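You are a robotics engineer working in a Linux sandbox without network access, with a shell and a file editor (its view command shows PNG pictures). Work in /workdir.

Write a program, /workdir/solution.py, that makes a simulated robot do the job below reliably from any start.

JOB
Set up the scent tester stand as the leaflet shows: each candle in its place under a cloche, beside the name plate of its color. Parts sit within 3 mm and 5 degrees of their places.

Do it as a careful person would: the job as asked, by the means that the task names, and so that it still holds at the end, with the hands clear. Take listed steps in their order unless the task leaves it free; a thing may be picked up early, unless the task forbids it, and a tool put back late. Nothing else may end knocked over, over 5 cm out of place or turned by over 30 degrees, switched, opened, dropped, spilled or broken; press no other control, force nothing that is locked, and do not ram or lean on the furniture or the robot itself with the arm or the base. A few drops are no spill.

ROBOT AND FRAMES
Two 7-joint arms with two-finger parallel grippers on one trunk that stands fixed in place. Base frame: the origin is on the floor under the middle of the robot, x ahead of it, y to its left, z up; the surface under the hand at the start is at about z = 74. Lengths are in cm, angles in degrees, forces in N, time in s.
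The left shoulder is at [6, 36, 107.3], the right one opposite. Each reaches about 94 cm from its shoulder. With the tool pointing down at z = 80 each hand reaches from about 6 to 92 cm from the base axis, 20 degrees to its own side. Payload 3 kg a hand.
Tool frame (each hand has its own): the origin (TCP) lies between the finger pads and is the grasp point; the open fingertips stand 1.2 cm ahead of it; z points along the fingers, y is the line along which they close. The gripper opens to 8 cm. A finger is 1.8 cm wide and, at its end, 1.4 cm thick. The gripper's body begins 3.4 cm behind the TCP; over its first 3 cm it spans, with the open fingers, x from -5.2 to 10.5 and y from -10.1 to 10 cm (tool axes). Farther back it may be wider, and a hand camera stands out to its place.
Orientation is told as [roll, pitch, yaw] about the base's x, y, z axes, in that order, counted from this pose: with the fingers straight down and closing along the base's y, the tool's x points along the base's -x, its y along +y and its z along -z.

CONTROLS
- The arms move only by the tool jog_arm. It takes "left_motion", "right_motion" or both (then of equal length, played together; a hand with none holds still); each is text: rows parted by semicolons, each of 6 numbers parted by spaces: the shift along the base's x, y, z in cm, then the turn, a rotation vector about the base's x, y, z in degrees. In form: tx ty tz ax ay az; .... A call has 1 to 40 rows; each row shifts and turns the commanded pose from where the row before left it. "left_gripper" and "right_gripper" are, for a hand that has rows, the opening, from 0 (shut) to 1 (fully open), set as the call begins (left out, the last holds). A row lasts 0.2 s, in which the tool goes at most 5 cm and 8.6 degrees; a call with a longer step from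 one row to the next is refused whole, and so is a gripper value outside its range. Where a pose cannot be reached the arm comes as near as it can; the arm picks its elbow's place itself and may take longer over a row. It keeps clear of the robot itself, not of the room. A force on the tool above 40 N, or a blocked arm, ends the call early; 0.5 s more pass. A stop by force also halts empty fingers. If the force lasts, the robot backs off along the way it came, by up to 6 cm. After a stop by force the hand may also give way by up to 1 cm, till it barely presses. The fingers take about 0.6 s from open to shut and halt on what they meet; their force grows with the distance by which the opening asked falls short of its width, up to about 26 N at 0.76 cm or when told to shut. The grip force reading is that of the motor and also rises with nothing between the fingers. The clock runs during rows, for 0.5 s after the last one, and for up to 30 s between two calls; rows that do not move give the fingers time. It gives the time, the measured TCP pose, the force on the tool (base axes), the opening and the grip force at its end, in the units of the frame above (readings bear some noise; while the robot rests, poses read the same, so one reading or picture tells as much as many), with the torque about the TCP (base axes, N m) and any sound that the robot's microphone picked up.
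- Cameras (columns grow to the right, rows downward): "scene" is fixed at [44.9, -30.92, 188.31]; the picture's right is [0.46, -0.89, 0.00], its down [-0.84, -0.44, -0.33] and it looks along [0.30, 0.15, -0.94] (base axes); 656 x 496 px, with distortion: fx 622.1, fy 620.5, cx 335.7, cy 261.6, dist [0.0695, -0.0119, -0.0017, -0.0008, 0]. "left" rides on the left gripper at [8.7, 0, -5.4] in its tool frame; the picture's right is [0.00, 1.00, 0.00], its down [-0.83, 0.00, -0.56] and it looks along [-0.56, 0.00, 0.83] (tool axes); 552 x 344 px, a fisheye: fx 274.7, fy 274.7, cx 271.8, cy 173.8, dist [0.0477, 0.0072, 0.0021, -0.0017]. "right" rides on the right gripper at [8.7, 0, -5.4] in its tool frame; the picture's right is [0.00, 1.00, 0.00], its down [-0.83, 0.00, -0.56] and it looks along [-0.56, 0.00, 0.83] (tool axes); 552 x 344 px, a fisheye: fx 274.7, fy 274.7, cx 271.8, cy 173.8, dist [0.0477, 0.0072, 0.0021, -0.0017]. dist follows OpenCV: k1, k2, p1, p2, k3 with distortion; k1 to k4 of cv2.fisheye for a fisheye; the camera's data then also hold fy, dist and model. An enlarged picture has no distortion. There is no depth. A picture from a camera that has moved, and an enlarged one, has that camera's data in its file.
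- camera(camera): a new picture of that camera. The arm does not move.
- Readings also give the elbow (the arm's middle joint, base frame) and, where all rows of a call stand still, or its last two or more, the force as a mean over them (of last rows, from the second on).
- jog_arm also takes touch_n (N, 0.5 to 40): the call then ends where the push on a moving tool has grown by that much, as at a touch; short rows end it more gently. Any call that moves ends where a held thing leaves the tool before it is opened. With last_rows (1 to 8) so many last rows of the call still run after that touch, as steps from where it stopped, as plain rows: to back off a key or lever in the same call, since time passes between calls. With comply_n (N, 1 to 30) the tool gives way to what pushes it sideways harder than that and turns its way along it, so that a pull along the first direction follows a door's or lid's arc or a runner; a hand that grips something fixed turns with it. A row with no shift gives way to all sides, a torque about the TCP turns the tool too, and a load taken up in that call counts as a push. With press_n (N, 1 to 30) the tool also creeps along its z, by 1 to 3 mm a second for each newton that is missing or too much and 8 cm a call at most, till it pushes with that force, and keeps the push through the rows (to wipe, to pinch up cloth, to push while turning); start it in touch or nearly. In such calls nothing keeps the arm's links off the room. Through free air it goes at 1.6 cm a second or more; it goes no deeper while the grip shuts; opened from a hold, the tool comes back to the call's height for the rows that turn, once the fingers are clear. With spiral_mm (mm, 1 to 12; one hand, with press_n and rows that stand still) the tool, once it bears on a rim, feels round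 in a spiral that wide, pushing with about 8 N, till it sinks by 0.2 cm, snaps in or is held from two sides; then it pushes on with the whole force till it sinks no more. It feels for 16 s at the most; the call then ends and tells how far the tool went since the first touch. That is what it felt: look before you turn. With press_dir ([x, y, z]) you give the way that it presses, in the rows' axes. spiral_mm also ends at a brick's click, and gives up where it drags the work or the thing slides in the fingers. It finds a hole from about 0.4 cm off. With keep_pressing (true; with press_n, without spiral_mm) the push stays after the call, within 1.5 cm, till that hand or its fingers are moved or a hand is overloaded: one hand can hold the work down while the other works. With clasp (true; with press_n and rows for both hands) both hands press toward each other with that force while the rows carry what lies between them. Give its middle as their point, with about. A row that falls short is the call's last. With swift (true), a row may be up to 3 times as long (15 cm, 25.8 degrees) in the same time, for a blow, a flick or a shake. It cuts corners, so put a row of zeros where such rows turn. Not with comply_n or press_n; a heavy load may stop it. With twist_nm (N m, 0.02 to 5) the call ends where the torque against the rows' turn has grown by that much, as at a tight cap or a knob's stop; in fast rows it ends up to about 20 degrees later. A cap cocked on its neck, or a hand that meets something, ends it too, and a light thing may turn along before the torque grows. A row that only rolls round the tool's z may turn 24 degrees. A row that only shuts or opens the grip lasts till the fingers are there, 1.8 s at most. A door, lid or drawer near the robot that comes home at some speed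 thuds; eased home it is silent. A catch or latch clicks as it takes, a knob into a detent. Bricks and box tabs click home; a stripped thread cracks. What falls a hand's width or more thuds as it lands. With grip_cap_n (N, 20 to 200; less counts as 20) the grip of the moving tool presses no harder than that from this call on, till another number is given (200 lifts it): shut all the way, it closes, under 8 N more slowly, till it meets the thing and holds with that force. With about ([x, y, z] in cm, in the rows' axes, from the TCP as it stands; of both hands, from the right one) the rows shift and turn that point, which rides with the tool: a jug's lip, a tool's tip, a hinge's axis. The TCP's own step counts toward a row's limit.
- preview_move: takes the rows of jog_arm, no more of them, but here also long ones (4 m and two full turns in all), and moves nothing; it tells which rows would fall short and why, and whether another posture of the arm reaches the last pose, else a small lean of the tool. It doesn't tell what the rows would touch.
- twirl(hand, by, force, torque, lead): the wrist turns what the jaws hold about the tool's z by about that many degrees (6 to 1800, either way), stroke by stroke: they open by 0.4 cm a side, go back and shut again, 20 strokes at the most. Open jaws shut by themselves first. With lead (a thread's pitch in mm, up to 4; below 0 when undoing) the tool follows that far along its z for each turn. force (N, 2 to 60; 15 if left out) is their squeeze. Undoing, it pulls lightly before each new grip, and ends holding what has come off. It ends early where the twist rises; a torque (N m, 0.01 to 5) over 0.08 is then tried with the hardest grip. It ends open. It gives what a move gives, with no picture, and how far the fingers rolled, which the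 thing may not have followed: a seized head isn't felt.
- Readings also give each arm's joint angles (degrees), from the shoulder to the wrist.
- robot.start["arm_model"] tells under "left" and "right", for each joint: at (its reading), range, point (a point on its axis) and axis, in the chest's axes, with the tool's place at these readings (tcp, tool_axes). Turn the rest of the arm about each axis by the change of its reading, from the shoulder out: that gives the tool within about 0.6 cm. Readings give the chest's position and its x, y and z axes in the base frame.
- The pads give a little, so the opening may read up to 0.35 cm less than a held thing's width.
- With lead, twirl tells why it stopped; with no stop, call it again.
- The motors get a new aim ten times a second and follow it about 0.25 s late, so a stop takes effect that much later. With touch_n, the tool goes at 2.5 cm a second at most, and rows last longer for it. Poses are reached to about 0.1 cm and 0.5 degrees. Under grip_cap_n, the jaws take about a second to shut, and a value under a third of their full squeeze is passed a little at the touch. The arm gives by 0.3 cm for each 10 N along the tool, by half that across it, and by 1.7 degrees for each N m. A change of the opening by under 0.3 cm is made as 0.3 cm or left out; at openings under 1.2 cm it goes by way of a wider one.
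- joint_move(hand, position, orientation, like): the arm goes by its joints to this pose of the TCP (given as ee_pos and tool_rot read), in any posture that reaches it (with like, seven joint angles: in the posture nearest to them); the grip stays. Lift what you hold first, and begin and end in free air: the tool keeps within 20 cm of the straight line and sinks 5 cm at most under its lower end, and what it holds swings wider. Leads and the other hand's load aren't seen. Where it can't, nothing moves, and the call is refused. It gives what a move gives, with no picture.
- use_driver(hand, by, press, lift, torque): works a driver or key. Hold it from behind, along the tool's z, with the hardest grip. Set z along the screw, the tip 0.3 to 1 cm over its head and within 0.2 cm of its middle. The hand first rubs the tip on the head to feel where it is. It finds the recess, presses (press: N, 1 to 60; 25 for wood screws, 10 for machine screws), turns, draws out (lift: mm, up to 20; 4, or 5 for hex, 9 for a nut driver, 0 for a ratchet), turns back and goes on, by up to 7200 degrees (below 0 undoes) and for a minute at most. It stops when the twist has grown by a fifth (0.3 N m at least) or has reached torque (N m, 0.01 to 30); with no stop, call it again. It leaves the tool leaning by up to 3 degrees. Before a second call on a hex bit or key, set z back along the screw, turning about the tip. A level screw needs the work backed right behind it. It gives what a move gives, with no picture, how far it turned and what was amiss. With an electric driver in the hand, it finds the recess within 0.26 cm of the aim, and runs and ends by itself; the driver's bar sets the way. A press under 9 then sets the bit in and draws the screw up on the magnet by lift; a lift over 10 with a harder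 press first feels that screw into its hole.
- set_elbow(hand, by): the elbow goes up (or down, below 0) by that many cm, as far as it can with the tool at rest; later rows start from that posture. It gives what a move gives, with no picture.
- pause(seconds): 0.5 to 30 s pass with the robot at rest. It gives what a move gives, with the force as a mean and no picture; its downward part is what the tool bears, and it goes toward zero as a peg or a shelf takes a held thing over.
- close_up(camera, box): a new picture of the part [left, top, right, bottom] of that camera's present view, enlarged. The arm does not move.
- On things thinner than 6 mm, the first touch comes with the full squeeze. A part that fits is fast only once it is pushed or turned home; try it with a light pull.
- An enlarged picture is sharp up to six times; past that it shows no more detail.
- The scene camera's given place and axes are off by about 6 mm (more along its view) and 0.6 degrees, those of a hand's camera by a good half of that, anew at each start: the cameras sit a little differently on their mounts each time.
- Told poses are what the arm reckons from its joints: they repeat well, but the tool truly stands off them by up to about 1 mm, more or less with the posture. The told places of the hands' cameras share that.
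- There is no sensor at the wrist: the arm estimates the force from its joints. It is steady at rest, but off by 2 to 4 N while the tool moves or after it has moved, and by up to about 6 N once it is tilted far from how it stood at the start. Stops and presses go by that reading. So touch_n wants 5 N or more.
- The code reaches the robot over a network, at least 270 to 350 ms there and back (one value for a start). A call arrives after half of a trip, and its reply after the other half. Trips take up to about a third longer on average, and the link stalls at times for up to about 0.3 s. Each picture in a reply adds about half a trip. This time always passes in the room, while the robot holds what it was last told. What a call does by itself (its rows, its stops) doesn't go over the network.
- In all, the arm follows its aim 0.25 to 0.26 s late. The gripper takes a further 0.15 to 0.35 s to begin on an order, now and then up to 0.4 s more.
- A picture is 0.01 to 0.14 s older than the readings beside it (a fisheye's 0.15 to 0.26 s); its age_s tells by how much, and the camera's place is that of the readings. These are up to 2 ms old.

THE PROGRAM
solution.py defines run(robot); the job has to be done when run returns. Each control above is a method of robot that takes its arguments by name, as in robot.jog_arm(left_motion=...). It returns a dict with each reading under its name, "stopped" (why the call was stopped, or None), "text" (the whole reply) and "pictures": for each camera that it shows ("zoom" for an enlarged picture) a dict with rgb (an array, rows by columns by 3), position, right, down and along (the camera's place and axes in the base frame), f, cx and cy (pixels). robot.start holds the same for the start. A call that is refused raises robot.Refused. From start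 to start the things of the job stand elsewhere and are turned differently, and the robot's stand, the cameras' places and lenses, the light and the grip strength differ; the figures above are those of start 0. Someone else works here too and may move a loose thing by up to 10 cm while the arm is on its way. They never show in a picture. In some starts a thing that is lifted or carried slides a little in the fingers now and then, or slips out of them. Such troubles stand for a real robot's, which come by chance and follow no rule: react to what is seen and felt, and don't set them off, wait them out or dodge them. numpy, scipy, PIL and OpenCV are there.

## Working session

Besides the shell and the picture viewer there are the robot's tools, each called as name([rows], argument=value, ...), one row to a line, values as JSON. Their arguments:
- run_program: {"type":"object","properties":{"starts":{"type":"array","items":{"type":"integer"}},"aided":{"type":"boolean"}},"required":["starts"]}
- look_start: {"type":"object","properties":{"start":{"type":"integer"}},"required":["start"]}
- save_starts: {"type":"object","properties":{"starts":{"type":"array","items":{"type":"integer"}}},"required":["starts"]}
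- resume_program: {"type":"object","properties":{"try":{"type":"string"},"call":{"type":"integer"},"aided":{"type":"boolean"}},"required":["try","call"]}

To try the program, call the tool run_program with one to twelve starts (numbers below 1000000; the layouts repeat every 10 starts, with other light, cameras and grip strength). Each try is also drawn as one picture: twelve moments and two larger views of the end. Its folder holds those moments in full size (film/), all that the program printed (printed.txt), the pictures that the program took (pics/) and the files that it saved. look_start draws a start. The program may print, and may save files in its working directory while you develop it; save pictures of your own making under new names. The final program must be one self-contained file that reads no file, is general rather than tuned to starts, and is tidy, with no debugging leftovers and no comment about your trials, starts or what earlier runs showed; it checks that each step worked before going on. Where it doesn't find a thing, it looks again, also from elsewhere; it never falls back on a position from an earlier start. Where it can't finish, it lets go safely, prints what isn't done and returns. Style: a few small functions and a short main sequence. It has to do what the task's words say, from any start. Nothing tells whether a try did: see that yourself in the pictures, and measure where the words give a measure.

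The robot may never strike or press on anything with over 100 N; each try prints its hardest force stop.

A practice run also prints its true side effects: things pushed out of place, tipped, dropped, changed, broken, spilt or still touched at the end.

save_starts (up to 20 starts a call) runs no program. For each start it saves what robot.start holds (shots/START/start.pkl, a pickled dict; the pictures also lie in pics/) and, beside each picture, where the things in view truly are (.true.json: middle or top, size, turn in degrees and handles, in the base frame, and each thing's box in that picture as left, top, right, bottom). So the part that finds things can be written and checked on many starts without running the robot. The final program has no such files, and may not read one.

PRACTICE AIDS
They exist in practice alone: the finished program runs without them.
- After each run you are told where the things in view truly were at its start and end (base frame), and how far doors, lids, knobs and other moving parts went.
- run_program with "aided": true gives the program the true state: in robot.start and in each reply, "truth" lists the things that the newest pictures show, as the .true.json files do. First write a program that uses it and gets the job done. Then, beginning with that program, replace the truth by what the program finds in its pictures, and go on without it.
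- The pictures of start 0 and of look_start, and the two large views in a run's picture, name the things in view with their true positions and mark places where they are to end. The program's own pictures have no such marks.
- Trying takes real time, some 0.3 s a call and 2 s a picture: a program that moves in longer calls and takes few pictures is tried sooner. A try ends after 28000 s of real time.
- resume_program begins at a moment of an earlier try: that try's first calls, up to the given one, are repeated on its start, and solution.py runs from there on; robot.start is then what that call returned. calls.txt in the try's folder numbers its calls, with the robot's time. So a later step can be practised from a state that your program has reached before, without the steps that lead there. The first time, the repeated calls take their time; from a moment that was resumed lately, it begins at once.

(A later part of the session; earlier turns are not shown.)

```bash
cd /workdir; cat src/e_bench.py src/f_plan.py
```

```text
# ---------------------------------------------------------------- knowing what stands where

HOME = {"left": aimed((56, 55, 108)), "right": aimed((56, -66, 108))}
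STATIONS = {"left": (44, 24, 4, -15), "right": (-14, -33, -52, -71)}
OTHER = {"left": "right", "right": "left"}
COLOURS = ("green", "purple", "pink", "yellow")

# How far a pose may be off: shifts along and turns about x, y and z.
LOOSE = np.array([0.5, 0.5, 0.03, 0.1, 0.1, 3])
RACKED = np.array([0.4, 0.4, 0.015, 0.05, 0.05, 3])
HELD = np.array([0.4, 0.1, 0.4, 1.2, 4, 1])  # in the tool's axes
CLAMPED = np.array([0.4, 0.05, 0.4, 0.2, 4, 0.25])  # the same, for a board that is held by its faces
ASKEW = np.array([0.5, 0.5, 0.4, 4, 4, 6])
FALLEN = np.array([0.5, 0.5, 0.1, 2, 2, 8])
PLACED = np.array([0.2, 0.2, 0.2, 1, 1, 1])
STAND = np.array([0.15, 0.15, 0.08, 0, 0, 0.3])
PLAY = np.array([0.03, 0.03, 0.02, 0.15, 0.15, 0.1])
MOUNT = np.array([0.3, 0.3, 0.4, 0.4, 0.4, 0.4])
SLOP = np.array([0.06, 0.06, 0.06, 0.06, 0.06, 0.06])
GONE, SEEN, SURE = 0.25, 0.35, 0.55  # shares of a part's edges that are found in pictures


class Trouble(Exception):
    """A step went wrong, and may be tried again."""


class Stuck(Exception):
    """The job can't go on."""


def viewing(target, yaw, pitch, distance):
    """The tool pose whose camera looks at a point."""
    T = aimed(target, yaw, pitch)
    return shifted(T, -T[:3, :3] @ (distance * GAZE + CAMERA))


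def nearest(views, part):
    return sorted(views, key=lambda view: norm(view.T[:3, 3] - part.T[:3, 3]))[:6]


class Bench(Arms):
    def __init__(self, robot):
        super().__init__(robot)
        self.table = 74.0
        self.parts = []  # all that has been found
        self.stand = []  # the base and the parts in place on it
        self.lost = []  # the parts that have to be looked for again
        self.load = None  # the part that a hand holds, the plan for it, and where to stand it in case of trouble

    def around(self, *without):
        return [Part("table", pose(self.table * UP))] + [part for part in self.parts if part not in without]

    def way(self, hand, T):
        """Stops on an empty hand's way to a pose: up, across above everything, and down."""
        ends, points = (self.tool(hand), T), gripper(8.0)[1][:, :3]
        return [*(above(P, max(self.table + 22.5 - min(apply(P, points)[:, 2].min(), P[2, 3] - 2), 0)) for P in ends), T]

    def low_way(self, hand, T, load):
        """Legs of a way to a pose, straight or round a corner, that keeps a load as low as what stands between allows."""
        here, solids = self.tool(hand), Solids(self.around(load))
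        points = apply(inv(here), load.points())

        def clear(P):
            return min(solids.room(arm_balls(hand, P, 8)).min(), solids.distance(apply(P, points)).min()) > 2

        def raised(poses):
            z = [P[2, 3] + next((h for h in range(0, 22, 2) if clear(drawn_in(hand, above(P, h)))), 22) for P in poses]
            z = np.minimum(np.maximum.accumulate(z), np.maximum.accumulate(z[::-1])[::-1])  # no dips
            steps = np.abs(np.subtract.outer(*[np.arange(len(z))] * 2))
            z = (z - 2 * np.maximum(steps - 1, 0)).max(1)  # and gentle slopes
            return [above(P, height - P[2, 3]) for P, height in zip(poses, z)]

        middle = blend(here, T, [0.5])[0]
        corner = np.array([T[0, 3], here[1, 3], min(here[2, 3], T[2, 3])]) - middle[:3, 3]
        ways = [raised([here, *spaced([here, shifted(middle, corner * share), T], 1.5)]) for share in (0, 0.5, 1)]
        poses = min(ways, key=lambda poses: sum((P[2, 3] - self.table) ** 2 for P in poses) / len(poses) ** 0.7)
        return [poses[0], poses, T]

    def travel(self, hand, T, load=None, **options):
        """Takes a hand to a pose; an empty one sees to its elbow first, and again if it swings out on the way."""
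        for _ in range(2):
            if load is None and self.askew(hand):
                self.unwind(hand)
            stops, pace = (self.way(hand, T), 4.5) if load is None else (self.low_way(hand, T, load), 2.5)
            there = self.glide(hand, *stops, pace=pace, **options)
            if load is not None or self.readings["stopped"] or not self.askew(hand):
                break
        if not there and (self.readings["stopped"] or not self.glide(hand, T) and norm(between(self.tool(hand), T)[:3]) > 2):
            raise Trouble(f"the {hand} hand was held up on its way")

    def askew(self, hand):
        return abs(self.readings[f"{hand}_joint angles"][2]) > 50

    def unwind(self, hand):
        """Gives an arm, well away from the work, the posture that it began in."""
        self.glide(hand, *self.way(hand, HOME[hand]))
        self.readings = self.robot.joint_move(hand=hand, position=HOME[hand][:3, 3].tolist(), orientation=[0, 0, 0],
                                              like=list(self.robot.start[f"{hand}_joint angles"]))

    def go_home(self, hand):
        if norm(between(self.tool(hand), HOME[hand])) > 2:
            self.travel(hand, HOME[hand])

    def visit(self, hand, T, **options):
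        self.go_home(OTHER[hand])
        self.travel(hand, drawn_in(hand, T), **options)
        return self.look(hand)

    def overview(self, near=None):
        """Pictures from a row of places over the table, or from those near a point."""
        return [self.visit(hand, aimed((58, y, 106)), gap=8) for hand in HANDS for y in STATIONS[hand]
                if near is None or abs(y - near[1]) < 30]

    def circle(self, hand, target):
        """Pictures of a point from several sides."""
        turn = 1 if hand == "right" else -1
        return [self.visit(hand, self.way(hand, viewing(target, yaw * turn, pitch, 32))[1], gap=8)
                for yaw, pitch in ((-25, -15), (25, -25), (80, -10), (30, 18))]

    def refit(self, part, views, spread=None, reach=1.2):
        """Fits a part that stands by itself, and gives the share of its edges that is seen."""
        views = nearest(views, part)
        cameras, movers = [view.T for view in views], self.stand if part in self.stand[:1] else [part]
        if spread is None:
            spread = FALLEN if lies(part.T) else RACKED if part.kind in FOOT else LOOSE
        freedoms = [(movers, spread, pose(part.T[:3, 3]))] + [([view], SLOP) for view in views]
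        share = fit(freedoms, [part], views, self.around(part), reach)[part]
        for view, T in zip(views, cameras):
            view.T = T
        return share

    def put(self, part, T):
        """Takes a part to be at a pose; the base takes along what is on it."""
        for rider in self.stand[1:] if part in self.stand[:1] else ():
            rider.T = T @ inv(part.T) @ rider.T
        part.T = T

    def likeliest(self, part, views, guesses):
        """Fits a part from guesses, each a pose, a weight and maybe a spread, and keeps the best. Gives its share."""
        best, solids = (0, 0, part.T), Solids(self.around(part))
        for T, weight, *spread in guesses:
            self.put(part, T)
            share = self.refit(part, views, *spread)
            if share > SEEN and part.kind == "plate":  # an empty slot has edges much like a plate's
                weight *= colouring(part, nearest(views, part), solids, self.table) - 0.08
            elif part.kind == "cloche":  # so has any clutter like a cloche's
                weight *= np.mean(solids.distance(part.points()) < -0.35) < 0.03
            if share > SEEN and share * weight > best[0]:
                best = (share * weight, share, part.T)
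        self.put(part, best[2])
        return best[1]

    def find(self, part, views, near=None):
        """Searches the views for a part, upright or, if it was lifted, fallen over. Gives the share of it that is seen."""
        others, hits = self.around(*self.stand if part in self.stand else [part]), []
        tops = [p for p in others if p.kind in ("base", "tier", "plate rack") and near is not None]
        levels = {self.table} | {round(p.T[2, 3] + 2 * p.shape.solids[0, 5], 1) for p in tops}
        upright = Part(part.kind, pose(FOOT.get(part.kind, 0) * UP), part.colour)
        for level in levels:
            if level == self.table or part.round:
                hits += search(upright, views, level, [p for p in others if part.round or "rack" not in p.kind], near)
            if part.route and part.kind in LYING:
                hits += search(Part(part.kind, LYING[part.kind], part.colour), views, level, others, near)
        share = self.likeliest(part, views, hits)
        if part.route and part.kind == "plate" and share:
            share = self.likeliest(part, views, [(part.T, 1)] + [(T, 0.9, ASKEW) for T in leaning(part.T)])
        return share

    def find_again(self, part):
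        """Looks for a part where it stood or was bound, then round there, then from farther off, then everywhere."""
        near, solids = part.T[:3, 3] * [1, 1, 0] + self.table * UP, Solids(self.around(part))
        views = self.circle("left" if near[1] > 0 else "right", near)
        rests = [T for T in (part.T, *part.route) if solids.distance(part.points(T)).min() < 0.4]
        guesses = [(T, 1) for T in rests] + [(T, 0.85, ASKEW) for T in rests if part.route]
        best = (0, part.T)
        for attempt in (lambda: self.likeliest(part, views, guesses), lambda: self.find(part, views, near),
                        lambda: self.find(part, views + self.overview(near), near), lambda: self.find(part, self.overview())):
            if best[0] < SURE:
                best = max(best, (attempt(), part.T), key=lambda found: found[0])
        if not best[0]:
            raise Stuck(f"the {part.name} is not to be seen")
        self.put(part, best[1])
        self.review(views, part)

    def review(self, views, *without):
        """Notes the loose parts that should be in plain sight in the views, and are not."""
        for part in self.around(*self.stand, *without):
            if part.round or part.kind == "tier":
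                points, T = part.points(), part.T
                plain = [view for view in views if norm(view.T[:3, 3] - T[:3, 3]) < 38 and np.mean(
                    in_sight(view, points)[1] & ~Solids(self.around(part)).hide(view.T[:3, 3], points + 0.05 * UP)) > 0.8]
                if plain and self.refit(part, plain) < GONE:
                    self.lost.append(part)
                part.T = T

    def add(self, part, views):
        """Finds a part for the first time; if need be with more pictures, which are added to the views."""
        for hand, y in (("right", -45), ("left", 20), ("right", -15), (None, None)):
            if self.find(part, views):
                self.parts.append(part)
                return part
            if hand:
                views += self.circle(hand, np.array([72, y, self.table + 4]))
        raise Stuck(f"no {part.name} is to be seen")

    def calibrate(self, base, views):
        """Learns from pictures of the base how the cameras sit on the hands, and how high the table is."""
        for hand in HANDS[::-1]:
            views += self.circle(hand, base.T[:3, 3])
        mine = [[view for view in views if view.hand == hand] for hand in HANDS]
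        fit([([base], np.array([0.5, 0.5, 0.2, 0, 0, 1]))] + [(group, MOUNT) for group in mine], [base], views, reach=1.5)
        self.mount = {hand: inv(group[0].told) @ group[0].T for hand, group in zip(HANDS, mine)}
        self.table = base.T[2, 3]

    def survey(self):
        """Finds the whole kit, and the racks that hold some of it."""
        views = self.overview()
        self.stand = [self.add(Part("base"), views)]
        self.calibrate(self.stand[0], views)
        for kind, colour in [("tier", None)] * 2 + list(product(["candle"], COLOURS)):
            self.add(Part(kind, colour=colour), views)
        for kind, colours in (("header", [None]), ("side", [None] * 2), ("plate", COLOURS)):
            racked = [self.add(Part(kind, colour=colour), views) for colour in colours]
            middle = np.mean([part.T for part in racked], 0)
            self.parts.append(Part(f"{kind} rack", flat(*middle[:2, 3], self.table, yaw_of(middle))))
            for part in racked:
                self.refit(part, views)
        for kind in ["cup"] + ["cloche"] * 4:
            self.add(Part(kind), views)

    def kit(self, kind, colour=None):
        return [part for part in self.parts if (part.kind, part.colour) == (kind, colour) and part not in self.stand]

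    def viewpoint(self, hand, part, place, tools):
        """Where a hand best sees what the other can't of a part at a place. The other is to take these poses."""
        worker = np.concatenate([arm_balls(OTHER[hand], T, 8) for T in tools])
        worker = worker[worker[:, 3] > 0.5][::2]
        there, solids = Part(part.kind, place), Solids(self.around())
        screens = Solids(self.around(part) + [self.part(OTHER[hand], tools[0])] + [there] * (not part.clear))
        known, options = np.eye(3) + insight(self.lens_at(OTHER[hand], tools[0]), there, screens) / 2, []
        for yaw, pitch, distance in product(range(-120, 121, 20), (10, 25, 40), (25, 33)):
            T = viewing(there.points().mean(0), yaw, pitch, distance)
            if reaches(hand, T):
                firmness = np.linalg.eigvalsh(known + insight(self.lens_at(hand, T), there, screens))
                options.append((np.log(firmness) @ [1, 0.3, 0] - distance / 50, T))
        for _, T in sorted(options, key=lambda option: -option[0]):
            stops = self.way(hand, T)
            passed = [arm_balls(hand, P, 8) for P in [T, *blend(*stops[:2], (1, 0.75, 0.5, 0.25))]]
            if all(solids.room(balls).min() > 2.5 and apart(balls[::2], worker) > 3 for balls in passed):
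                return T
        raise Trouble(f"the {hand} hand has no view of the {part.name}")

    def measure(self, part, hand, supports, spread, *pivot):
        """Fits a part at a hand, and with the other hand's help the parts of the stand that are to bear it."""
        views, freedoms, before = [self.look(hand)], [], part.T
        if supports:
            near = part.points()
            views.append(self.look(OTHER[hand], np.concatenate([near + step for step in np.r_[np.eye(3), -np.eye(3)] * 4])))
            freedoms += [(self.stand, STAND, self.stand[0].T)] + [([view], SLOP) for view in views]
            freedoms += [([support], PLAY) for support in supports if support.kind != "base"]
        fitted = [part, *supports]
        for widen in (1, 3):
            part.T = before
            shares = fit([([part], spread * widen, *pivot), *freedoms], fitted, views, self.around(*fitted), 1 + widen / 2)
            if shares[part] > SEEN:
                break
        else:
            part.T = before
            raise Trouble(f"the {part.name} is not at the {hand} hand")
        if supports and max(shares[support] for support in supports) < GONE:
            self.lost.append(self.stand[0])
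            raise Trouble("the stand is not where it was")
        return shares


# ---------------------------------------------------------------- choosing grips and places

# A hold: the tool's yaw on the part, the width between the pads, their x and y, and the height of the fingertips;
# what it costs, how far the part is let fall into its seat, and the pitches that the tool may have.
Hold = namedtuple("Hold", "yaw width x y tips cost drop pitches", defaults=(0, 0, (0, 10, -10, 18, -18, 25, -25, 30, 35)))
HOLDS = {
    "side": [Hold(90, 0.9, 0, y, 7, (1.7 - y) / 2) for y in (1.7, 0.3)],
    "tier": [Hold(0, 5.8, x, 0, 0.25, abs(x) / 5) for x in (0, -2, 2, -4, 4)],
    "header": [Hold(yaw, 0.6, 0, 0, tips, tips) for yaw in (0, 180) for tips in (1, 2.4)],
    "plate": [Hold(yaw, width, 0, 0, tips, 1.5 * tips) for yaw, width in ((0, 0.3), (180, 0.3), (90, 4.4))
              for tips in (1.1, 1.8, 2.5)] + [Hold(90, 4.4, 0, 0, 3.45, 7, 0.7)],
    "candle": [Hold(0, 3.8, 0, 0, 0.7), Hold(0, 3.8, 0, 0, 1.2, 1.5)],
    "cloche": [Hold(0, 1.54, 0, 0, 4.9)],
    "cup": [Hold(0, 3.6, 0, 0, 1.2)],
    # The first, slanting hold on a lying plate can bring it to its slot; the others can only turn it.
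    "lying plate": [Hold(90, 4.4, 0, 1.95, 0.08, 0, 0.7, [-45, -49])] + [
        Hold(yaw, 4.4 if yaw % 180 else 4, x, y, 0.08, abs(x + y)) for yaw in (0, 90, 180, 270)
        for x, y in ((0, 0), *([(0, -1), (0, 1)] if yaw % 180 else [(-1, 0), (1, 0)]))],
    "lying candle": [Hold(yaw, 3.8, 0, 0, 0.6) for yaw in (90, 270)],
    "lying cloche": [Hold(yaw, 4.82, 0, -0.5, 1.35, pitches=(0, 18, -18, 32, -35, -57)) for yaw in (90, 270)],
}
PINCH = Hold(0, 0.6, 12.2, 0, 2.1, pitches=[0])  # on the near end of a header that is too far off for upright fingers
Plan = namedtuple("Plan", "cost hand hold gap grip start end")  # start and end are turns of the part, in its own axes


def turns(part):
    """The turns that leave a part looking the same."""
    return [flat(0, 0, 0, yaw) for yaw in range(0, 360, 15 if part.round else 180 if part.kind == "tier" else 360)]


def leans():
    """The header as it will lie between leaning pads, which press it a little to the back wall of its rack."""
    return [pose((0, 0.15, 0)) @ about((0, 0, 3.15), "x", angle) for angle in range(12, 30)]


def tilts(part):
    """A round part on the edge of its foot, from where it falls upright."""
    return [turn @ about((0, part.shape.solids[0, 3], 0), "x", -24) for turn in turns(part)]


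def strain(hand, T, gap, solids):
    """What it costs to bring a hand down to a pose and up again; inf if it can't be done."""
    if not reaches(hand, T, 0.1):
        return np.inf
    room = np.inf
    for height in (0, 1.5, 4, 8, 12):
        room = np.minimum(room, solids.room(arm_balls(hand, drawn_in(hand, above(T, height)), gap)))
        if room.min() < 0.04:
            return np.inf
    return (np.maximum(1 - room, 0) ** 2).sum() + wrist_turn(hand, T) / 300 + (not reaches(hand, T, 0.35))


def easiest(hand, T, options, grip, gap, solids):
    """Of some turns of a part at a pose, the one at which a grip costs least, and that cost."""
    costs = [strain(hand, T @ turn @ grip, gap, solids) + 30 * (1 - turn[2, 2]) for turn in options]
    return options[np.argmin(costs)], min(costs)


def takes(part, start, others):
    """The ways to take a part that stands at a pose among others, the easiest first."""
    far = part.kind == "header" and start[0, 3] > 88
    solids, found = Solids([*others, Part(part.kind, start)]), []
    holds, rest = [PINCH] if far else HOLDS[posture(part.kind, start)], resting(part.kind, start)
    for hand, (hold, pitch) in product(HANDS, [(hold, pitch) for hold in holds for pitch in hold.pitches]):
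        height = hold.tips + 1.2 * np.cos(np.radians(pitch)) + 0.9 * abs(np.sin(np.radians(pitch)))
        grip = inv(rest) @ aimed((hold.x, hold.y, height), hold.yaw, pitch)
        gap = max(hold.width + 0.8, 2.5 if far else 2)
        turn, cost = easiest(hand, start, leans() if far else turns(part), grip, gap, solids)
        if cost < np.inf:
            found.append(Plan(cost + hold.cost + abs(pitch) / 15, hand, hold, gap, grip, turn, None))
    return sorted(found, key=lambda plan: plan.cost)


def plan_move(bench, part, ways, end):
    """Of some ways to take a part, the easiest to bring it to a pose with, or None."""
    best, options = None, tilts(part) if part.round and lies(part.T) and not lies(end) else turns(part)
    for plan in ways:
        if best is None or plan.cost < best.cost:
            T = above(end, plan.hold.drop)
            turn, cost = easiest(plan.hand, T, options, plan.grip, plan.gap, Solids(bench.around(part)))
            if plan.cost + cost < (best.cost if best else np.inf):
                best = plan._replace(cost=plan.cost + cost, end=turn)
    return best


def plan_push(bench, part):
    """The hand, and its first and last pose, that push a fallen part toward where there is more room; or None."""
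    others, points, options = Solids(bench.around(part)), part.points(), []
    solids, middle = Solids(bench.around(part) + [part]), np.r_[points[:, :2].mean(0), points[:, 2].min()]
    for angle, length in product(yaw_of(part.T) + np.arange(0, 360, 30), (5, 10)):
        way = rot("z", angle)[:, 0]
        swept = points + np.linspace(0.5 * way, length * way, 10)[:, None] + 0.5 * UP
        if others.distance(swept).min() < 0.1 or swept[..., 0].min() < 58:
            continue
        gain = min(Solids(bench.around(part)[1:]).distance(middle + length * way + 5 * UP)[0], 12) - swept[-1, 0, 0] / 4
        for hand, turn, pitch in product(HANDS, range(0, 360, 90), (0, 15, -15, 30, -30)):
            T = aimed(middle - (((middle - points) @ way).max() + 2) * way, angle + turn, pitch)
            T = above(T, 1.2 * np.cos(np.radians(pitch)) + 0.9 * abs(np.sin(np.radians(pitch))))
            if T[:3, 2] @ way < 0.1 and strain(hand, above(T, 0.3), 0, solids) < np.inf:
                end = shifted(T, (length + 1) * way)
                cost = sum(strain(hand, above(P, 0.3), 0, others) for P in blend(T, end, (0, 0.5, 1)))
                options.append((cost + abs(pitch) / 30 - gain, hand, T, end))
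    return min((option for option in options if option[0] < np.inf), key=lambda option: option[0], default=[None])[1:]


def free_places(bench, part, rest, keep_off=()):
    """Poses on the table with room all round for a part that rests in some way, the nearest first."""
    middle, solids = bench.stand[0].T[1, 3], Solids([*bench.around(part)[1:], *keep_off])
    places, yaws = [], [0] if part.round and not lies(rest) else [0, 180, -90]
    for x, y, yaw in product(range(59, 80, 3), np.arange(-58, 56, 2) + middle, yaws):
        T = flat(x, y, bench.table, yaw) @ rest
        points = part.points(T)[::3]
        room = solids.distance(points).min()
        if room > 2 and points[:, 0].min() > 56 and np.abs(points[:, 1] - middle).max() < 62:
            places.append((norm(T[:2, 3] - part.T[:2, 3]) - 10 * min(room, 6), T))
    return [T for _, T in sorted(places, key=lambda place: place[0])][::4]
```

```bash
cd /workdir; cat src/g_job.py; cat build.py devlog.py xh.py
```

```text
# ---------------------------------------------------------------- handling

ENTRY = {"side": 1.1, "tier": 1.4, "header": 3.1, "plate": 0.8, "candle": 0.6, "cloche": 2.5, "cup": 1.0}  # depth of seat
PUSH = {"side": 12, "tier": 12, "header": 12}  # force that ends a descent, if not the gentle one
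GENTLE = 8


def near(part, goal, beside, off=0.3):
    """Whether all of a part's foot is no more than so far beside, and so far above or below, where it belongs."""
    foot = part.shape.pieces[part.shape.pieces[:, 0, 2] == 0, 0]
    miss = apply(part.T, foot) - apply(goal, foot)
    return norm(miss[:, :2]).max() < beside and np.abs(miss[:, 2]).max() < off


def holds(bench, plan):
    return max(plan.hold.width - 0.5, 0.08) < bench.gap(plan.hand) < plan.hold.width + 0.4


def check_held(bench, part, plan, supports=()):
    """Finds where the part now sits in the fingers."""
    pivot = 2 if plan.hold is PINCH else 1 if supports and not part.round else 0.15  # else it is hard to see
    spread = (CLAMPED if plan.hold.width < 1 else HELD) * [1, 1, 1, 1, pivot, 1]
    if not holds(bench, plan):
        raise Trouble(f"the {part.name} is not in the fingers")
    bench.measure(part, plan.hand, supports, spread, bench.tool(plan.hand))


def ease_out(bench, header, hand):
    """Raises the pinched header's far end, then its near end. It rights itself in the pads as it leaves the rack."""
    slant = np.arccos(-bench.tool(hand)[2, 2]) - np.radians(3)
    for _ in range(4):  # the gap is narrower than this while the header leans on the rack's rim, where it would jam
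        if bench.gap(hand) < 0.57 / np.cos(slant) + 1.55 * np.tan(slant):
            bench.follow(hand, [shifted(bench.tool(hand), 0.12 * header.T[:3, 1])])
    tool, corner = bench.tool(hand), (13.5, 0, 1.1)
    poses = [header.T @ about(corner, "y", angle) @ inv(header.T) @ tool for angle in np.linspace(0, 9, 6)[1:]]
    for back, up in [(0, 0.4)] * 2 + [(0.15, 0.2)] * 4 + [(0.4, 0.8)] * 3:
        poses.append(shifted(poses[-1], header.T[:3, :3] @ [0, -back, up]))
    bench.follow(hand, poses)


def confirm(bench, part, view):
    """Makes sure that a part and its neighbours still stand where they did."""
    before = part.T
    if bench.refit(part, [view]) < SEEN or not near(part, before, 1):
        bench.put(part, before)
        raise Trouble(f"the {part.name} is not where it was")
    bench.review([view], part)
    if bench.lost:
        raise Trouble(f"the {bench.lost[0].name} is not where it was")


def pick(bench, part, plan, goal):
    """Looks at a part that is bound for a pose, takes it and lifts it."""
    hand = plan.hand
    confirm(bench, part, bench.visit(hand, above(part.T @ plan.start @ plan.grip, 12), gap=plan.gap,
                                     grip_cap_n=30 if part.kind in ("side", "tier") else 20))
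    T, part.route = part.T @ plan.start @ plan.grip, [part.T, goal @ plan.end]
    touch = {} if plan.hold is PINCH else {"touch_n": GENTLE}
    there = bench.glide(hand, above(T, 3.5), pace=1.5) and bench.glide(hand, above(T, -0.2 * lies(part.T)), pace=0.4, **touch)
    if not there and norm(between(bench.tool(hand), T)[:3]) > 0.4:
        raise Trouble(f"the fingers met something at the {part.name}")
    if bench.shut(hand) < max(plan.hold.width - 0.5, 0.08):
        raise Trouble(f"the fingers missed the {part.name}")
    if plan.hold is PINCH:
        ease_out(bench, part, hand)
    bench.glide(hand, above(bench.tool(hand), 4), pace=0.7)
    part.T = bench.tool(hand) @ inv(plan.grip)
    bench.load = (part, plan, part.route[plan.hold is PINCH])
    check_held(bench, part, plan)


def carry(bench, part, hand, goal, far=False, **options):
    """Moves a hand so that its part comes to a pose."""
    grip = inv(part.T) @ bench.tool(hand)
    try:
        return bench.travel(hand, drawn_in(hand, goal @ grip), part) if far else bench.glide(hand, goal @ grip, **options)
    finally:
        part.T = bench.tool(hand) @ inv(grip)


def release(bench, plan):
    bench.set_gap(plan.hand, plan.gap)
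    bench.load, tool = None, bench.tool(plan.hand)
    clear = above(tool, 3) if tool[2, 2] < -0.6 else tool @ pose(-4 * UP)
    bench.glide(plan.hand, clear, above(clear, 7), pace=1)


def set_down(bench, part, plan, place):
    """Stands the held part at a place; one that is held by its end comes down on its other end first."""
    hand, goal = plan.hand, place @ about((13.5, 0, 0), "y", -3 * (plan.hold is PINCH))
    carry(bench, part, hand, above(goal, 5), far=True)
    check_held(bench, part, plan)
    carry(bench, part, hand, above(goal, 1.5), pace=1)
    carry(bench, part, hand, above(goal, -0.6), pace=0.15, touch_n=GENTLE)
    release(bench, plan)
    part.T = place


def insert(bench, part, plan, seat, supports):
    """Brings the held part over its seat, lines it up by both cameras, lowers it and lets go once it is home."""
    hand, entry = plan.hand, ENTRY[part.kind]
    located = not (part.clear or plan.hold.drop)  # by its seat, once it is down

    def goal(height=0.0):
        return above(seat() @ plan.end, height)

    def home():
        return near(part, goal(plan.hold.drop), 0.45 if located else 0.2, min(0.3 + entry / 10, 0.45))

    carry(bench, part, hand, goal(entry + 2.5), far=True)
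    tool = goal() @ inv(part.T) @ bench.tool(hand)
    tools = [tool, bench.tool(hand), above(tool, 10)]
    bench.travel(OTHER[hand], bench.viewpoint(OTHER[hand], part, goal(entry / 2), tools), gap=8)
    for _ in range(4):
        for _ in range(4):
            check_held(bench, part, plan, supports)
            if near(part, goal(entry + 0.5), 0.2, 0.35):
                break
            carry(bench, part, hand, goal(entry + 0.5), pace=0.5, touch_n=GENTLE)
        carry(bench, part, hand, goal(entry + 0.3), pace=0.2)
        carry(bench, part, hand, goal(plan.hold.drop or -0.3), pace=0.2, touch_n=PUSH.get(part.kind, GENTLE))
        check_held(bench, part, plan, supports)
        if located and not home() and near(part, goal(), 0.45, entry + 0.15):  # it bears on its seat's rim
            bench.follow(hand, [bench.tool(hand)] * 2, press_n=10, spiral_mm=3.5, press_dir=[0, 0, -1])
            check_held(bench, part, plan, supports)
        if home():
            break
        carry(bench, part, hand, above(part.T, entry + 0.5), pace=0.5)
    else:
        bench.lost.append(bench.stand[0])
        raise Trouble(f"the {part.name} does not go home")
    release(bench, plan)
    part.T = seat()
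    bench.measure(part, hand, supports, LOOSE if part.clear else PLACED)
    if not near(part, seat(), 0.25 if part.clear else 0.3):
        raise Trouble(f"the {part.name} does not sit right")


def let_go(bench):
    """Stands what a hand still holds at a safe place, and takes both hands out of the way."""
    if bench.load and holds(bench, bench.load[1]):
        part, plan, place = bench.load
        carry(bench, part, plan.hand, above(part.T, 4), pace=1)
        bench.go_home(OTHER[plan.hand])
        try:
            set_down(bench, part, plan, place)
        except Trouble:
            bench.glide(plan.hand, above(bench.tool(plan.hand), -6), pace=0.3, touch_n=GENTLE)
    bench.load = None
    for hand in HANDS:
        if bench.gap(hand) < 7.5 and bench.readings[f"{hand}_gripper_force"] > 5:
            bench.set_gap(hand, bench.gap(hand) + 0.8)
    for hand in sorted(HANDS, key=lambda hand: -bench.tool(hand)[2, 3]):
        bench.go_home(hand)


def persist(bench, part, step):
    """Repeats a step till it says that it is done; after trouble the part is looked for anew."""
    for _ in range(7):
        try:
            if bench.lost:
                let_go(bench)
            for other in list(dict.fromkeys(bench.lost)):
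                bench.find_again(other)
            bench.lost = []
            if step():
                return
        except Trouble as trouble:
            print(f"Trying again: {trouble}.")
            bench.lost.append(part)
    raise Stuck(f"the {part.name} could not be moved")


def push(bench, part, hand, start, end):
    """Pushes a fallen part along what it lies on, with shut fingers."""
    confirm(bench, part, bench.visit(hand, above(start, 12), gap=0))
    bench.glide(hand, above(start, 3), pace=1.5)
    bench.glide(hand, above(start, -0.1), pace=0.2, touch_n=GENTLE)
    bench.glide(hand, shifted(bench.tool(hand), between(start, end)[:3] + 0.1 * UP), pace=0.4, touch_n=15)
    part.T = shifted(part.T, between(start, bench.tool(hand))[:3] * [0.9, 0.9, 0])
    bench.glide(hand, above(bench.tool(hand), 6), pace=1)


def ways_to_take(bench, part):
    """The ways to take a part; loose things that leave the hand no room are moved first, or a fallen part itself."""
    if not takes(part, part.T, bench.around(part)):
        loose = [other for other in bench.parts if other.round and other is not part and other not in bench.stand]
        for plan in takes(part, part.T, bench.around(part, *loose))[:1]:
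            T = part.T @ plan.start @ plan.grip
            for other in loose:
                if strain(plan.hand, T, plan.gap, Solids([other])) == np.inf:
                    put_aside(bench, other, keep_off=[bench.part(plan.hand, above(T, height)) for height in (0, -4, -8)])
    return takes(part, part.T, bench.around(part))


def put_aside(bench, part, places=(), keep_off=(), then=None):
    """Moves a part to one of some places or to a free one; if asked, to one from where it can go on to a pose."""
    def step():
        ways = ways_to_take(bench, part)
        for place in [*places, *free_places(bench, part, resting(part.kind, part.T), keep_off)]:
            plan = plan_move(bench, part, ways, place)
            if plan and (then is None or plan_move(bench, part, takes(part, place, bench.around(part)), then)):
                pick(bench, part, plan, place)
                set_down(bench, part, plan, place @ plan.end)
                if lies(part.route[0]):
                    bench.lost.append(part)  # it settles as it is let go
                return True
        shove = lies(part.T) and plan_push(bench, part)
        if shove:
            push(bench, part, *shove)
        raise Trouble(f"there was no room to take the {part.name}")
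    persist(bench, part, step)


def install(bench, part, seat, supports):
    """Puts a part in its seat, which is a function of the supports as they stand."""
    def step():
        if not part.round and any(near(part, seat() @ turn, 0.3) for turn in turns(part)):
            return True
        if part.round and lies(part.T):
            places = free_places(bench, part, np.eye(4))[:5]
            return put_aside(bench, part, places, then=places[0])
        plan = plan_move(bench, part, ways_to_take(bench, part), seat())
        if plan is None:
            return put_aside(bench, part, then=seat())
        pick(bench, part, plan, seat())
        insert(bench, part, plan, seat, supports)
        return True
    persist(bench, part, step)
    bench.stand.append(part)
    return part


def slide_base(bench, base):
    """Clears the way and draws the base, by its round well, square to the robot and near enough for both arms."""
    def sweep(y):
        near, square = flat(66.8, y, bench.table, yaw_of(base.T)), flat(66.8, y, bench.table, -90)
        return [moved(A, between(A, B) * share) for A, B in ((base.T, near), (near, square))
                for share in np.linspace(0, 1, int(norm(between(A, B)) / 0.8) + 2)[1:]]

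    def in_way(poses):
        swept = Solids([Part("base", T) for T in poses])
        return [p for p in bench.around(base)[1:] if swept.distance(p.points()).min() < (1 if p.round else 0.4)]

    def step():
        poses = min((sweep(base.T[1, 3] + dy) for dy in (0, -1, 1, -2, 2, -3)),
                    key=lambda poses: sum(1 if p.round else 99 for p in in_way(poses)))
        for part in in_way(poses):
            put_aside(bench, part, keep_off=[Part("base", T) for T in [base.T, *poses[::4], poses[-1]]])
        solids, passed = Solids(bench.around(base)), (base.T, poses[len(poses) // 2], poses[-1])
        hooks = [(hand, aimed(WELL + [0, 0, 1.8], yaw)) for hand in HANDS for yaw in range(0, 360, 30)]
        hand, hook = min(hooks, key=lambda h: sum(strain(h[0], T @ h[1], 1, solids) for T in passed))
        confirm(bench, base, bench.visit(hand, above(base.T @ hook, 15), gap=0, grip_cap_n=200))
        if not (bench.glide(hand, above(base.T @ hook, 3)) and bench.glide(hand, base.T @ hook, pace=0.2, touch_n=GENTLE)):
            raise Trouble("the fingers missed the base's well")
        bench.set_gap(hand, 2)
        bench.follow(hand, [T @ hook for T in sweep(poses[-1][1, 3])])
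        base.T = bench.tool(hand) @ inv(hook)
        base.T = flat(*base.T[:2, 3], bench.table, yaw_of(base.T))
        bench.set_gap(hand, 0)
        bench.glide(hand, above(bench.tool(hand), 4), pace=1)
        if bench.refit(base, [bench.visit(hand, viewing(base.T[:3, 3], 0, 0, 30), gap=8)], reach=2) < SEEN:
            raise Trouble("the base did not follow")
        return near(base, poses[-1], 1)
    persist(bench, base, step)


# ---------------------------------------------------------------- the job


def on(support, place):
    return lambda: support.T @ pose(place)


def across(sides, place):
    """A seat that spans the same place on the left and on the right side."""
    def seat():
        left, right = (apply(side.T, place) for side in sides)
        return flat(*(left + right) / 2, np.degrees(np.arctan2(*(right - left)[1::-1])))
    return seat


def bring_forward(bench, base):
    """Moves the loose things that would be hard to get at once the frame stands."""
    frame = [Part("side", base.T @ pose(GROOVE * [x, 1, 1])) for x in (-1, 1)]
    frame.append(Part("header", base.T @ pose(GROOVE * [0, 1, 1] + NOTCH)))

    def handy(part, T):
        return any(plan.cost < 3 for plan in takes(part, T, frame + bench.around(part)[:1]))

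    for part in [part for part in bench.parts if part.round and not handy(part, part.T)]:
        places = (T for T in free_places(bench, part, np.eye(4)) if T[0, 3] < 72 and handy(part, T))
        put_aside(bench, part, list(islice(places, 3)))


def assemble(bench):
    bench.survey()
    base, header = bench.stand[0], bench.kit("header")[0]
    slide_base(bench, base)
    put_aside(bench, header, [base.T @ pose(LEDGE)])  # once the sides stand, the arm can't get at the header's rack
    bring_forward(bench, base)
    sides = [install(bench, side, on(base, GROOVE * [x, 1, 1]), [base])
             for x, side in zip((-1, 1), sorted(bench.kit("side"), key=lambda part: -part.T[1, 3]))]
    lower, upper = (install(bench, tier, across(sides, step), [base, *sides]) for tier, step in zip(bench.kit("tier"), STEPS))
    install(bench, header, across(sides, NOTCH), [upper, *sides])
    places = {"green": (lower, 1), "purple": (lower, -1), "pink": (upper, 1), "yellow": (upper, -1)}
    for kind, place in (("plate", SLOT), ("candle", DISH)):
        for colour, (tier, x) in places.items():
            install(bench, bench.kit(kind, colour)[0], on(tier, place * [x, 1, 1]), [base, tier])
    for tier, x in places.values():
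        cloche = min(bench.kit("cloche"), key=lambda part: norm(part.T[:3, 3] - base.T[:3, 3]))
        install(bench, cloche, on(tier, (DISH[0] * x, 0, 1.2)), [base, tier])
    install(bench, bench.kit("cup")[0], on(base, WELL), [base, lower])


def run(robot):
    bench = Bench(robot)
    try:
        assemble(bench)
        print("The stand is set up.")
    except (Trouble, Stuck, robot.Refused) as trouble:
        print(f"Not finished: {trouble}. In place: {', '.join(part.name for part in bench.stand) or 'nothing'}.")
    with suppress(Trouble, robot.Refused):
        let_go(bench)
"""build.py [final] | [stop=N] [resume=RUNDIR:STEP]  (STEP = number of steps done)"""
import sys,glob,pickle,base64
a=dict(x.split('=') for x in sys.argv[1:] if '=' in x)
s=''.join(open(f).read() for f in sorted(glob.glob('/workdir/src/*.py')))
if 'final' not in sys.argv:
    s+=open('/workdir/devlog.py').read()+f"_STOP={a.get('stop',999)}\n"
    if 'resume' in a:
        r,k=a['resume'].split(':'); d=glob.glob(f'/workdir/runs/{r}*')[0]; ck=pickle.load(open(d+'/dev.pkl','rb'))['ck'][:int(k)]
        s+=f"_RESUME=_pk.loads(_b64.b64decode({base64.b64encode(pickle.dumps(ck))!r}))\n"; print(d,'call',ck[-1]['n'])
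    else: s+="_RESUME=None\n"
    if 'extra' in a: s+=open(a['extra']).read()
open('/workdir/solution.py','w').write(s); compile(s,'s','exec')


# ======================= DEV ONLY
import pickle as _pk, time as _tm, base64 as _b64, traceback as _tb
np.set_printoptions(precision=2, suppress=True, linewidth=200)
_print = print; _LOG = open('log.txt', 'w', buffering=1)
def print(*a):
    _print(*a, file=_LOG)
    if _D.loud and not str(a[0]).startswith((' ', 'add', 'plan', '===', 'table', 'checkp')): _print(*a)
class _D: all = False; loud = True; n = 0; truth = []; ck = []; fits = []; depth = 0; step = 0; bench = None
def _tp(T): return np.r_[T[:3, 3], Rotation.from_matrix(T[:3, :3]).as_euler('xyz', degrees=True)]
class _Robot:
    def __init__(s, r):
        s.r = r; s.start = r.start; s.Refused = r.Refused
        if _RESUME:
            _D.n = _RESUME[-1]['n']; a, b = s.camera(camera='left'), s.camera(camera='right')
            s.start = {**r.start, **b, 'pictures': {**a['pictures'], **b['pictures']}}
    def __getattr__(s, k):
        def f(**a):
            out = getattr(s.r, k)(**a); _D.n += 1
            for p in out.get('pictures', {}).values(): p['call'] = _D.n
            if out.get('truth'): _D.truth = out['truth']
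            if k == 'jog_arm' and _D.verbose:
                h = 'left' if 'left_motion' in a else 'right'
                if a.get('touch_n') or a.get(h + '_gripper') == 0 or _D.all: print(f'    #{_D.n} jog {h[0]}', out[h + '_ee_pos'], 'F', out[h + '_contact_force'], 'gap', out[h + '_finger_gap'], out[h + '_gripper_force'])
            if out.get('stopped'):
                h = 'left' if 'left_motion' in a else 'right'
                print(f'   #{_D.n} STOP', str(out['stopped'])[:90], out[h + '_ee_pos'], out[h + '_contact_force'])
            snd = [l for l in out.get('text', '').split('\n') if 'sound' in l.lower() or 'heard' in l.lower()]
            if snd: print(f'   #{_D.n} SOUND', snd)
            return out
        return f
def _vs_truth(part):
    things = _D.truth['things'] if isinstance(_D.truth, dict) else _D.truth
    key = {'side': 'stepped', 'header': 'header'}.get(part.kind, part.kind)
    ts = [t for t in things if key in t['name'] and (not part.colour or part.colour in t['name'])]
    if not ts: return ''
    c = apply(part.T, [0, 0, ts[0]['size'][2] / 2]); t = min(ts, key=lambda t: norm(c - t['centre']))
    if norm(c - t['centre']) > 15: return ''
    return f" dT={c - t['centre']} dyaw={0 if part.round else (yaw_of(part.T) - t['yaw'] + 90) % 180 - 90:.1f} tilt={t['tilt']}"
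def _lite(p): return (p.kind, p.colour, p.T.copy(), p.shape.solids if p.kind == 'hand' else None)
_fit = fit
def fit(freedoms, parts, views, others=(), reach=1.0):
    rec = dict(n=_D.n, parts=[_lite(p) for p in parts], others=[_lite(p) for p in others], reach=reach,
               views=[(v.hand, {k: x for k, x in v.lens.items() if k != 'rgb'}, v.T.copy(), [_lite(p) for p in v.screens]) for v in views],
               freedoms=[([('p', parts.index(t)) if t in parts else ('v', views.index(t)) for t in f[0] if t in parts or t in views], *[np.array(x) for x in f[1:]]) for f in freedoms])
    out = _fit(freedoms, parts, views, others, reach)
    rec.update(after=[p.T.copy() for p in parts], vafter=[v.T.copy() for v in views], share=[out[p] for p in parts]); _D.fits.append(rec)
    return out
def _wrap(owner, name, after=None, before=None):
    f = getattr(owner, name) if owner else globals()[name]
    def g(*a, **k):
        c = before(*a, **k) if before else None
        r = f(*a, **k)
        if after: after(r, c, *a, **k)
        return r
    setattr(owner, name, g) if owner else globals().__setitem__(name, g)
def _log_measure(r, T0, b, part, hand, *a, **k):
    print(f'  #{_D.n} f{len(_D.fits) - 1} measure {part.name} at {_tp(part.T)} moved {between(T0, part.T)} sh', ' '.join(f'{v:.2f}' for v in r.values()), f'gap {b.gap(hand)}' + _vs_truth(part))
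def _log_refit(r, T0, b, part, views, *a, **k):
    if len(views) < 3: print(f'  #{_D.n} f{len(_D.fits) - 1} refit {part.name} at {_tp(part.T)} moved {between(T0, part.T)[[0, 1, 5]]} sh {r:.2f}' + _vs_truth(part))
    else: _D.last = getattr(_D, 'last', []) + [round(float(r), 2)]
def _log_add(r, c, b, part, views):
    print(f'add {part.name} {_tp(part.T)} {_D.last} nv={len(views)}' + _vs_truth(part)); _D.last = []
def _log_plan(r, t0, b, part, ways, end, *a, **k):
    start = part.T
    if r: print(f'plan {part.name} ->{end[:3, 3]}', r and f'{r.hand} cost {r.cost:.2f} {tuple(round(float(x), 2) for x in r.hold[:7])} tool0 {bearing(start @ r.start @ r.grip)} tool1 {bearing(end @ r.end @ r.grip)}', f'{_tm.process_time() - t0:.1f}s')
def _log_error(r, c, part, goal, *a):
    if _D.verbose: print(f'      err {r} {between(goal, part.T)}')
_D.verbose = True
def _log_follow(r, c, b, hand, poses, *a, **k):
    if not r and not b.readings['stopped']: print(f'   #{_D.n} MISS {hand} {between(b.tool(hand), poses[-1])} to {bearing(poses[-1])} q {b.readings[hand + "_joint angles"]}', repr(b.readings.get('text', ''))[:300])
_wrap(Arms, 'follow', _log_follow)
_wrap(Bench, 'measure', _log_measure, lambda b, part, *a, **k: part.T.copy())
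_wrap(Bench, 'refit', _log_refit, lambda b, part, *a, **k: part.T.copy())
_wrap(Bench, 'add', _log_add)
_wrap(Bench, 'find_again', lambda r, c, b, part: (print(f'  #{_D.n} FOUND {part.name} {_tp(part.T)} {getattr(_D, "last", 0)}' + _vs_truth(part)), setattr(_D, 'last', [])))
_wrap(Bench, 'calibrate', lambda r, c, b, *a: print('table', round(b.table, 2), [_tp(m) for m in b.mount.values()]))
_wrap(None, 'plan_move', _log_plan, lambda *a, **k: _tm.process_time())
_wrap(None, 'near', _log_error)
_wrap(Bench, 'travel', lambda r, c, b, hand, T, *a, **k: print(f'     #{_D.n} q {hand[0]} {np.round(b.readings[hand + "_joint angles"])} at {bearing(T).round()}') if _D.verbose else None)
_wrap(Bench, 'low_way', lambda r, t0, b, hand, T, load: print(f'   way {load.name} foot z', np.round([P[2, 3] - b.tool(hand)[2, 3] + load.T[2, 3] - b.table for P in r[1][::3] + [T]]).astype(int), f'{_tm.process_time() - t0:.1f}s'), lambda *a: _tm.process_time())
_wrap(Bench, 'unwind', lambda r, c, b, hand: print(f'  #{_D.n} UNWIND {hand} {c} -> {b.readings[hand + "_joint angles"]}'), lambda b, hand: b.readings[hand + "_joint angles"])
_wrap(Bench, 'viewpoint', lambda r, c, b, hand, part, place, *a: print(f'  view {part.name} {hand} eye {(apply(r, CAMERA) - place[:3, 3]).round()} {bearing(r).round()}'))
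_wrap(None, 'ease_out', lambda *a: setattr(_D, 'all', False), lambda *a: setattr(_D, 'all', True))
_wrap(None, 'plan_push', lambda r, c, b, part: print('plan push', r and (r[0], bearing(r[1]), r[2][:3, 3])))
def _save():
    _pk.dump(dict(ck=_D.ck, fits=_D.fits), open('dev.pkl', 'wb'))
def _state(b): return dict(parts=[_lite(p)[:3] for p in b.parts], stand=[b.parts.index(p) for p in b.stand], mount=dict(b.mount), table=b.table, n=_D.n)
def _top(owner, name):
    f = getattr(owner, name) if owner else globals()[name]
    def g(b, *a, **k):
        if _D.depth: return f(b, *a, **k)
        i = _D.step; _D.step += 1
        if _RESUME and i < len(_RESUME):
            if i == 0:
                s = _RESUME[-1]; b.parts = [Part(kd, T, c) for kd, c, T in s['parts']]; b.stand = [b.parts[0]]; b.mount = s['mount']; b.table = s['table']
            b.stand[:] = [b.parts[j] for j in _RESUME[i]['stand']]; _D.ck.append(_RESUME[i])
            return b.stand[-1]
        if i >= _STOP: raise SystemExit
        _D.depth += 1
        print(f'=== step {i} {name} {a[0].name if a else ""} call {_D.n} t={b.readings["t"]:.0f} cpu={_tm.process_time():.0f}')
        try: r = f(b, *a, **k)
        finally: _D.depth -= 1
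        _D.ck.append(_state(b))
        return r
    setattr(owner, name, g) if owner else globals().__setitem__(name, g)
for _o, _n in ((Bench, 'survey'), (None, 'slide_base'), (None, 'put_aside'), (None, 'install')): _top(_o, _n)
def _judge(robot):
    t = robot.camera(camera='scene').get('truth')
    if not t: return
    t = t['things'] if isinstance(t, dict) else t
    b = [x for x in t if 'base' in x['name']][0]; B = flat(*b['centre'][:2], b['centre'][2] - .8, b['yaw']); out = []
    if abs((b['yaw'] + 90 + 180) % 360 - 180) > 90: B = B @ flat(0, 0, 0, 180)
    G = {'stepped': [(s * 12, 2.2, 9.5) for s in (-1, 1)], 'tier': [(0, -2.8, 5.1), (0, 3.92, 9.9)], 'header': [(0, 8.8, 17.7)], 'cup': [(0, -8.6, 2.1)]}
    P = {'green': (1, -2.8, 4.5), 'purple': (-1, -2.8, 4.5), 'pink': (1, 3.92, 9.3), 'yellow': (-1, 3.92, 9.3)}
    G['cloche'] = [(8.3 * x, y, z + 1.2 + 3.25) for x, y, z in P.values()]
    for c, (x, y, z) in P.items(): G[c + ' name'] = [(2.8 * x, y, z + 2.4)]; G[c + ' tester'] = [(8.3 * x, y, z + 1.8)]
    for x in t:
        for k, g in G.items():
            if k in x['name']:
                e = apply(inv(B), x['centre']) - np.array(g); e = e[norm(e).argmin()]; out.append((round(float(norm(e)), 2), k, x['tilt']))
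    print('END worst', sorted(out)[::-1][:3], len(out), 'tilt', max(o[2] for o in out))
_run = run
def run(robot):
    try: _run(_Robot(robot)); _judge(robot)
    except SystemExit: pass
    except Exception: print(_tb.format_exc()[-700:])
    finally: _save(); print('checkpoints', [c['n'] for c in _D.ck], f'cpu={_tm.process_time():.0f}')

def run(robot):
    a = {'pictures': {'left': dict(position=[0,0,0], right=[1,0,0], down=[0,1,0], along=[0,0,1], rgb=np.zeros((9,9,3)))}}
    class R: start = {**robot.start, 'pictures': {'left': a['pictures']['left'], 'right': a['pictures']['left']}}; jog_arm = robot.jog_arm
    bench = Arms(R); hand = 'right'; H = flat(90.94, -14.15, 74.4, -90.26)
    def say(tag):
        r = robot.camera(camera='scene'); t = r['truth']; t = t['things'] if isinstance(t, dict) else t
        h = [x for x in t if 'header' in x['name']]
        r = bench.readings; _print(tag, r['right_ee_pos'], r['right_contact_force'], r['right_finger_gap'], r['right_gripper_force'], str(bench.readings['stopped'])[:40], h and (h[0]['centre'], h[0]['yaw'], h[0]['tilt'], h[0]['foot_top_z']))
    tool, corner = bench.tool(hand), (13.5, 0, 1.1)
    poses = [H @ about(corner, "y", angle) @ inv(H) @ tool for angle in np.linspace(0, 9, 6)[1:]]
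    for back, up in [(0, 0.4)] * 2 + [(0.15, 0.2)] * 4 + [(0.4, 0.8)] * 3:
        poses.append(shifted(poses[-1], H[:3, :3] @ [0, -back, up]))
    last = tool
    for i, j in ((0, 14),):
        P = [last, *poses[i:j]]; last = P[-1]
        bench.readings = robot.jog_arm(right_motion=';'.join(" ".join(f"{v:.4f}" for v in between(A, B)) for A, B in zip(P, P[1:])))
        say(j)
```

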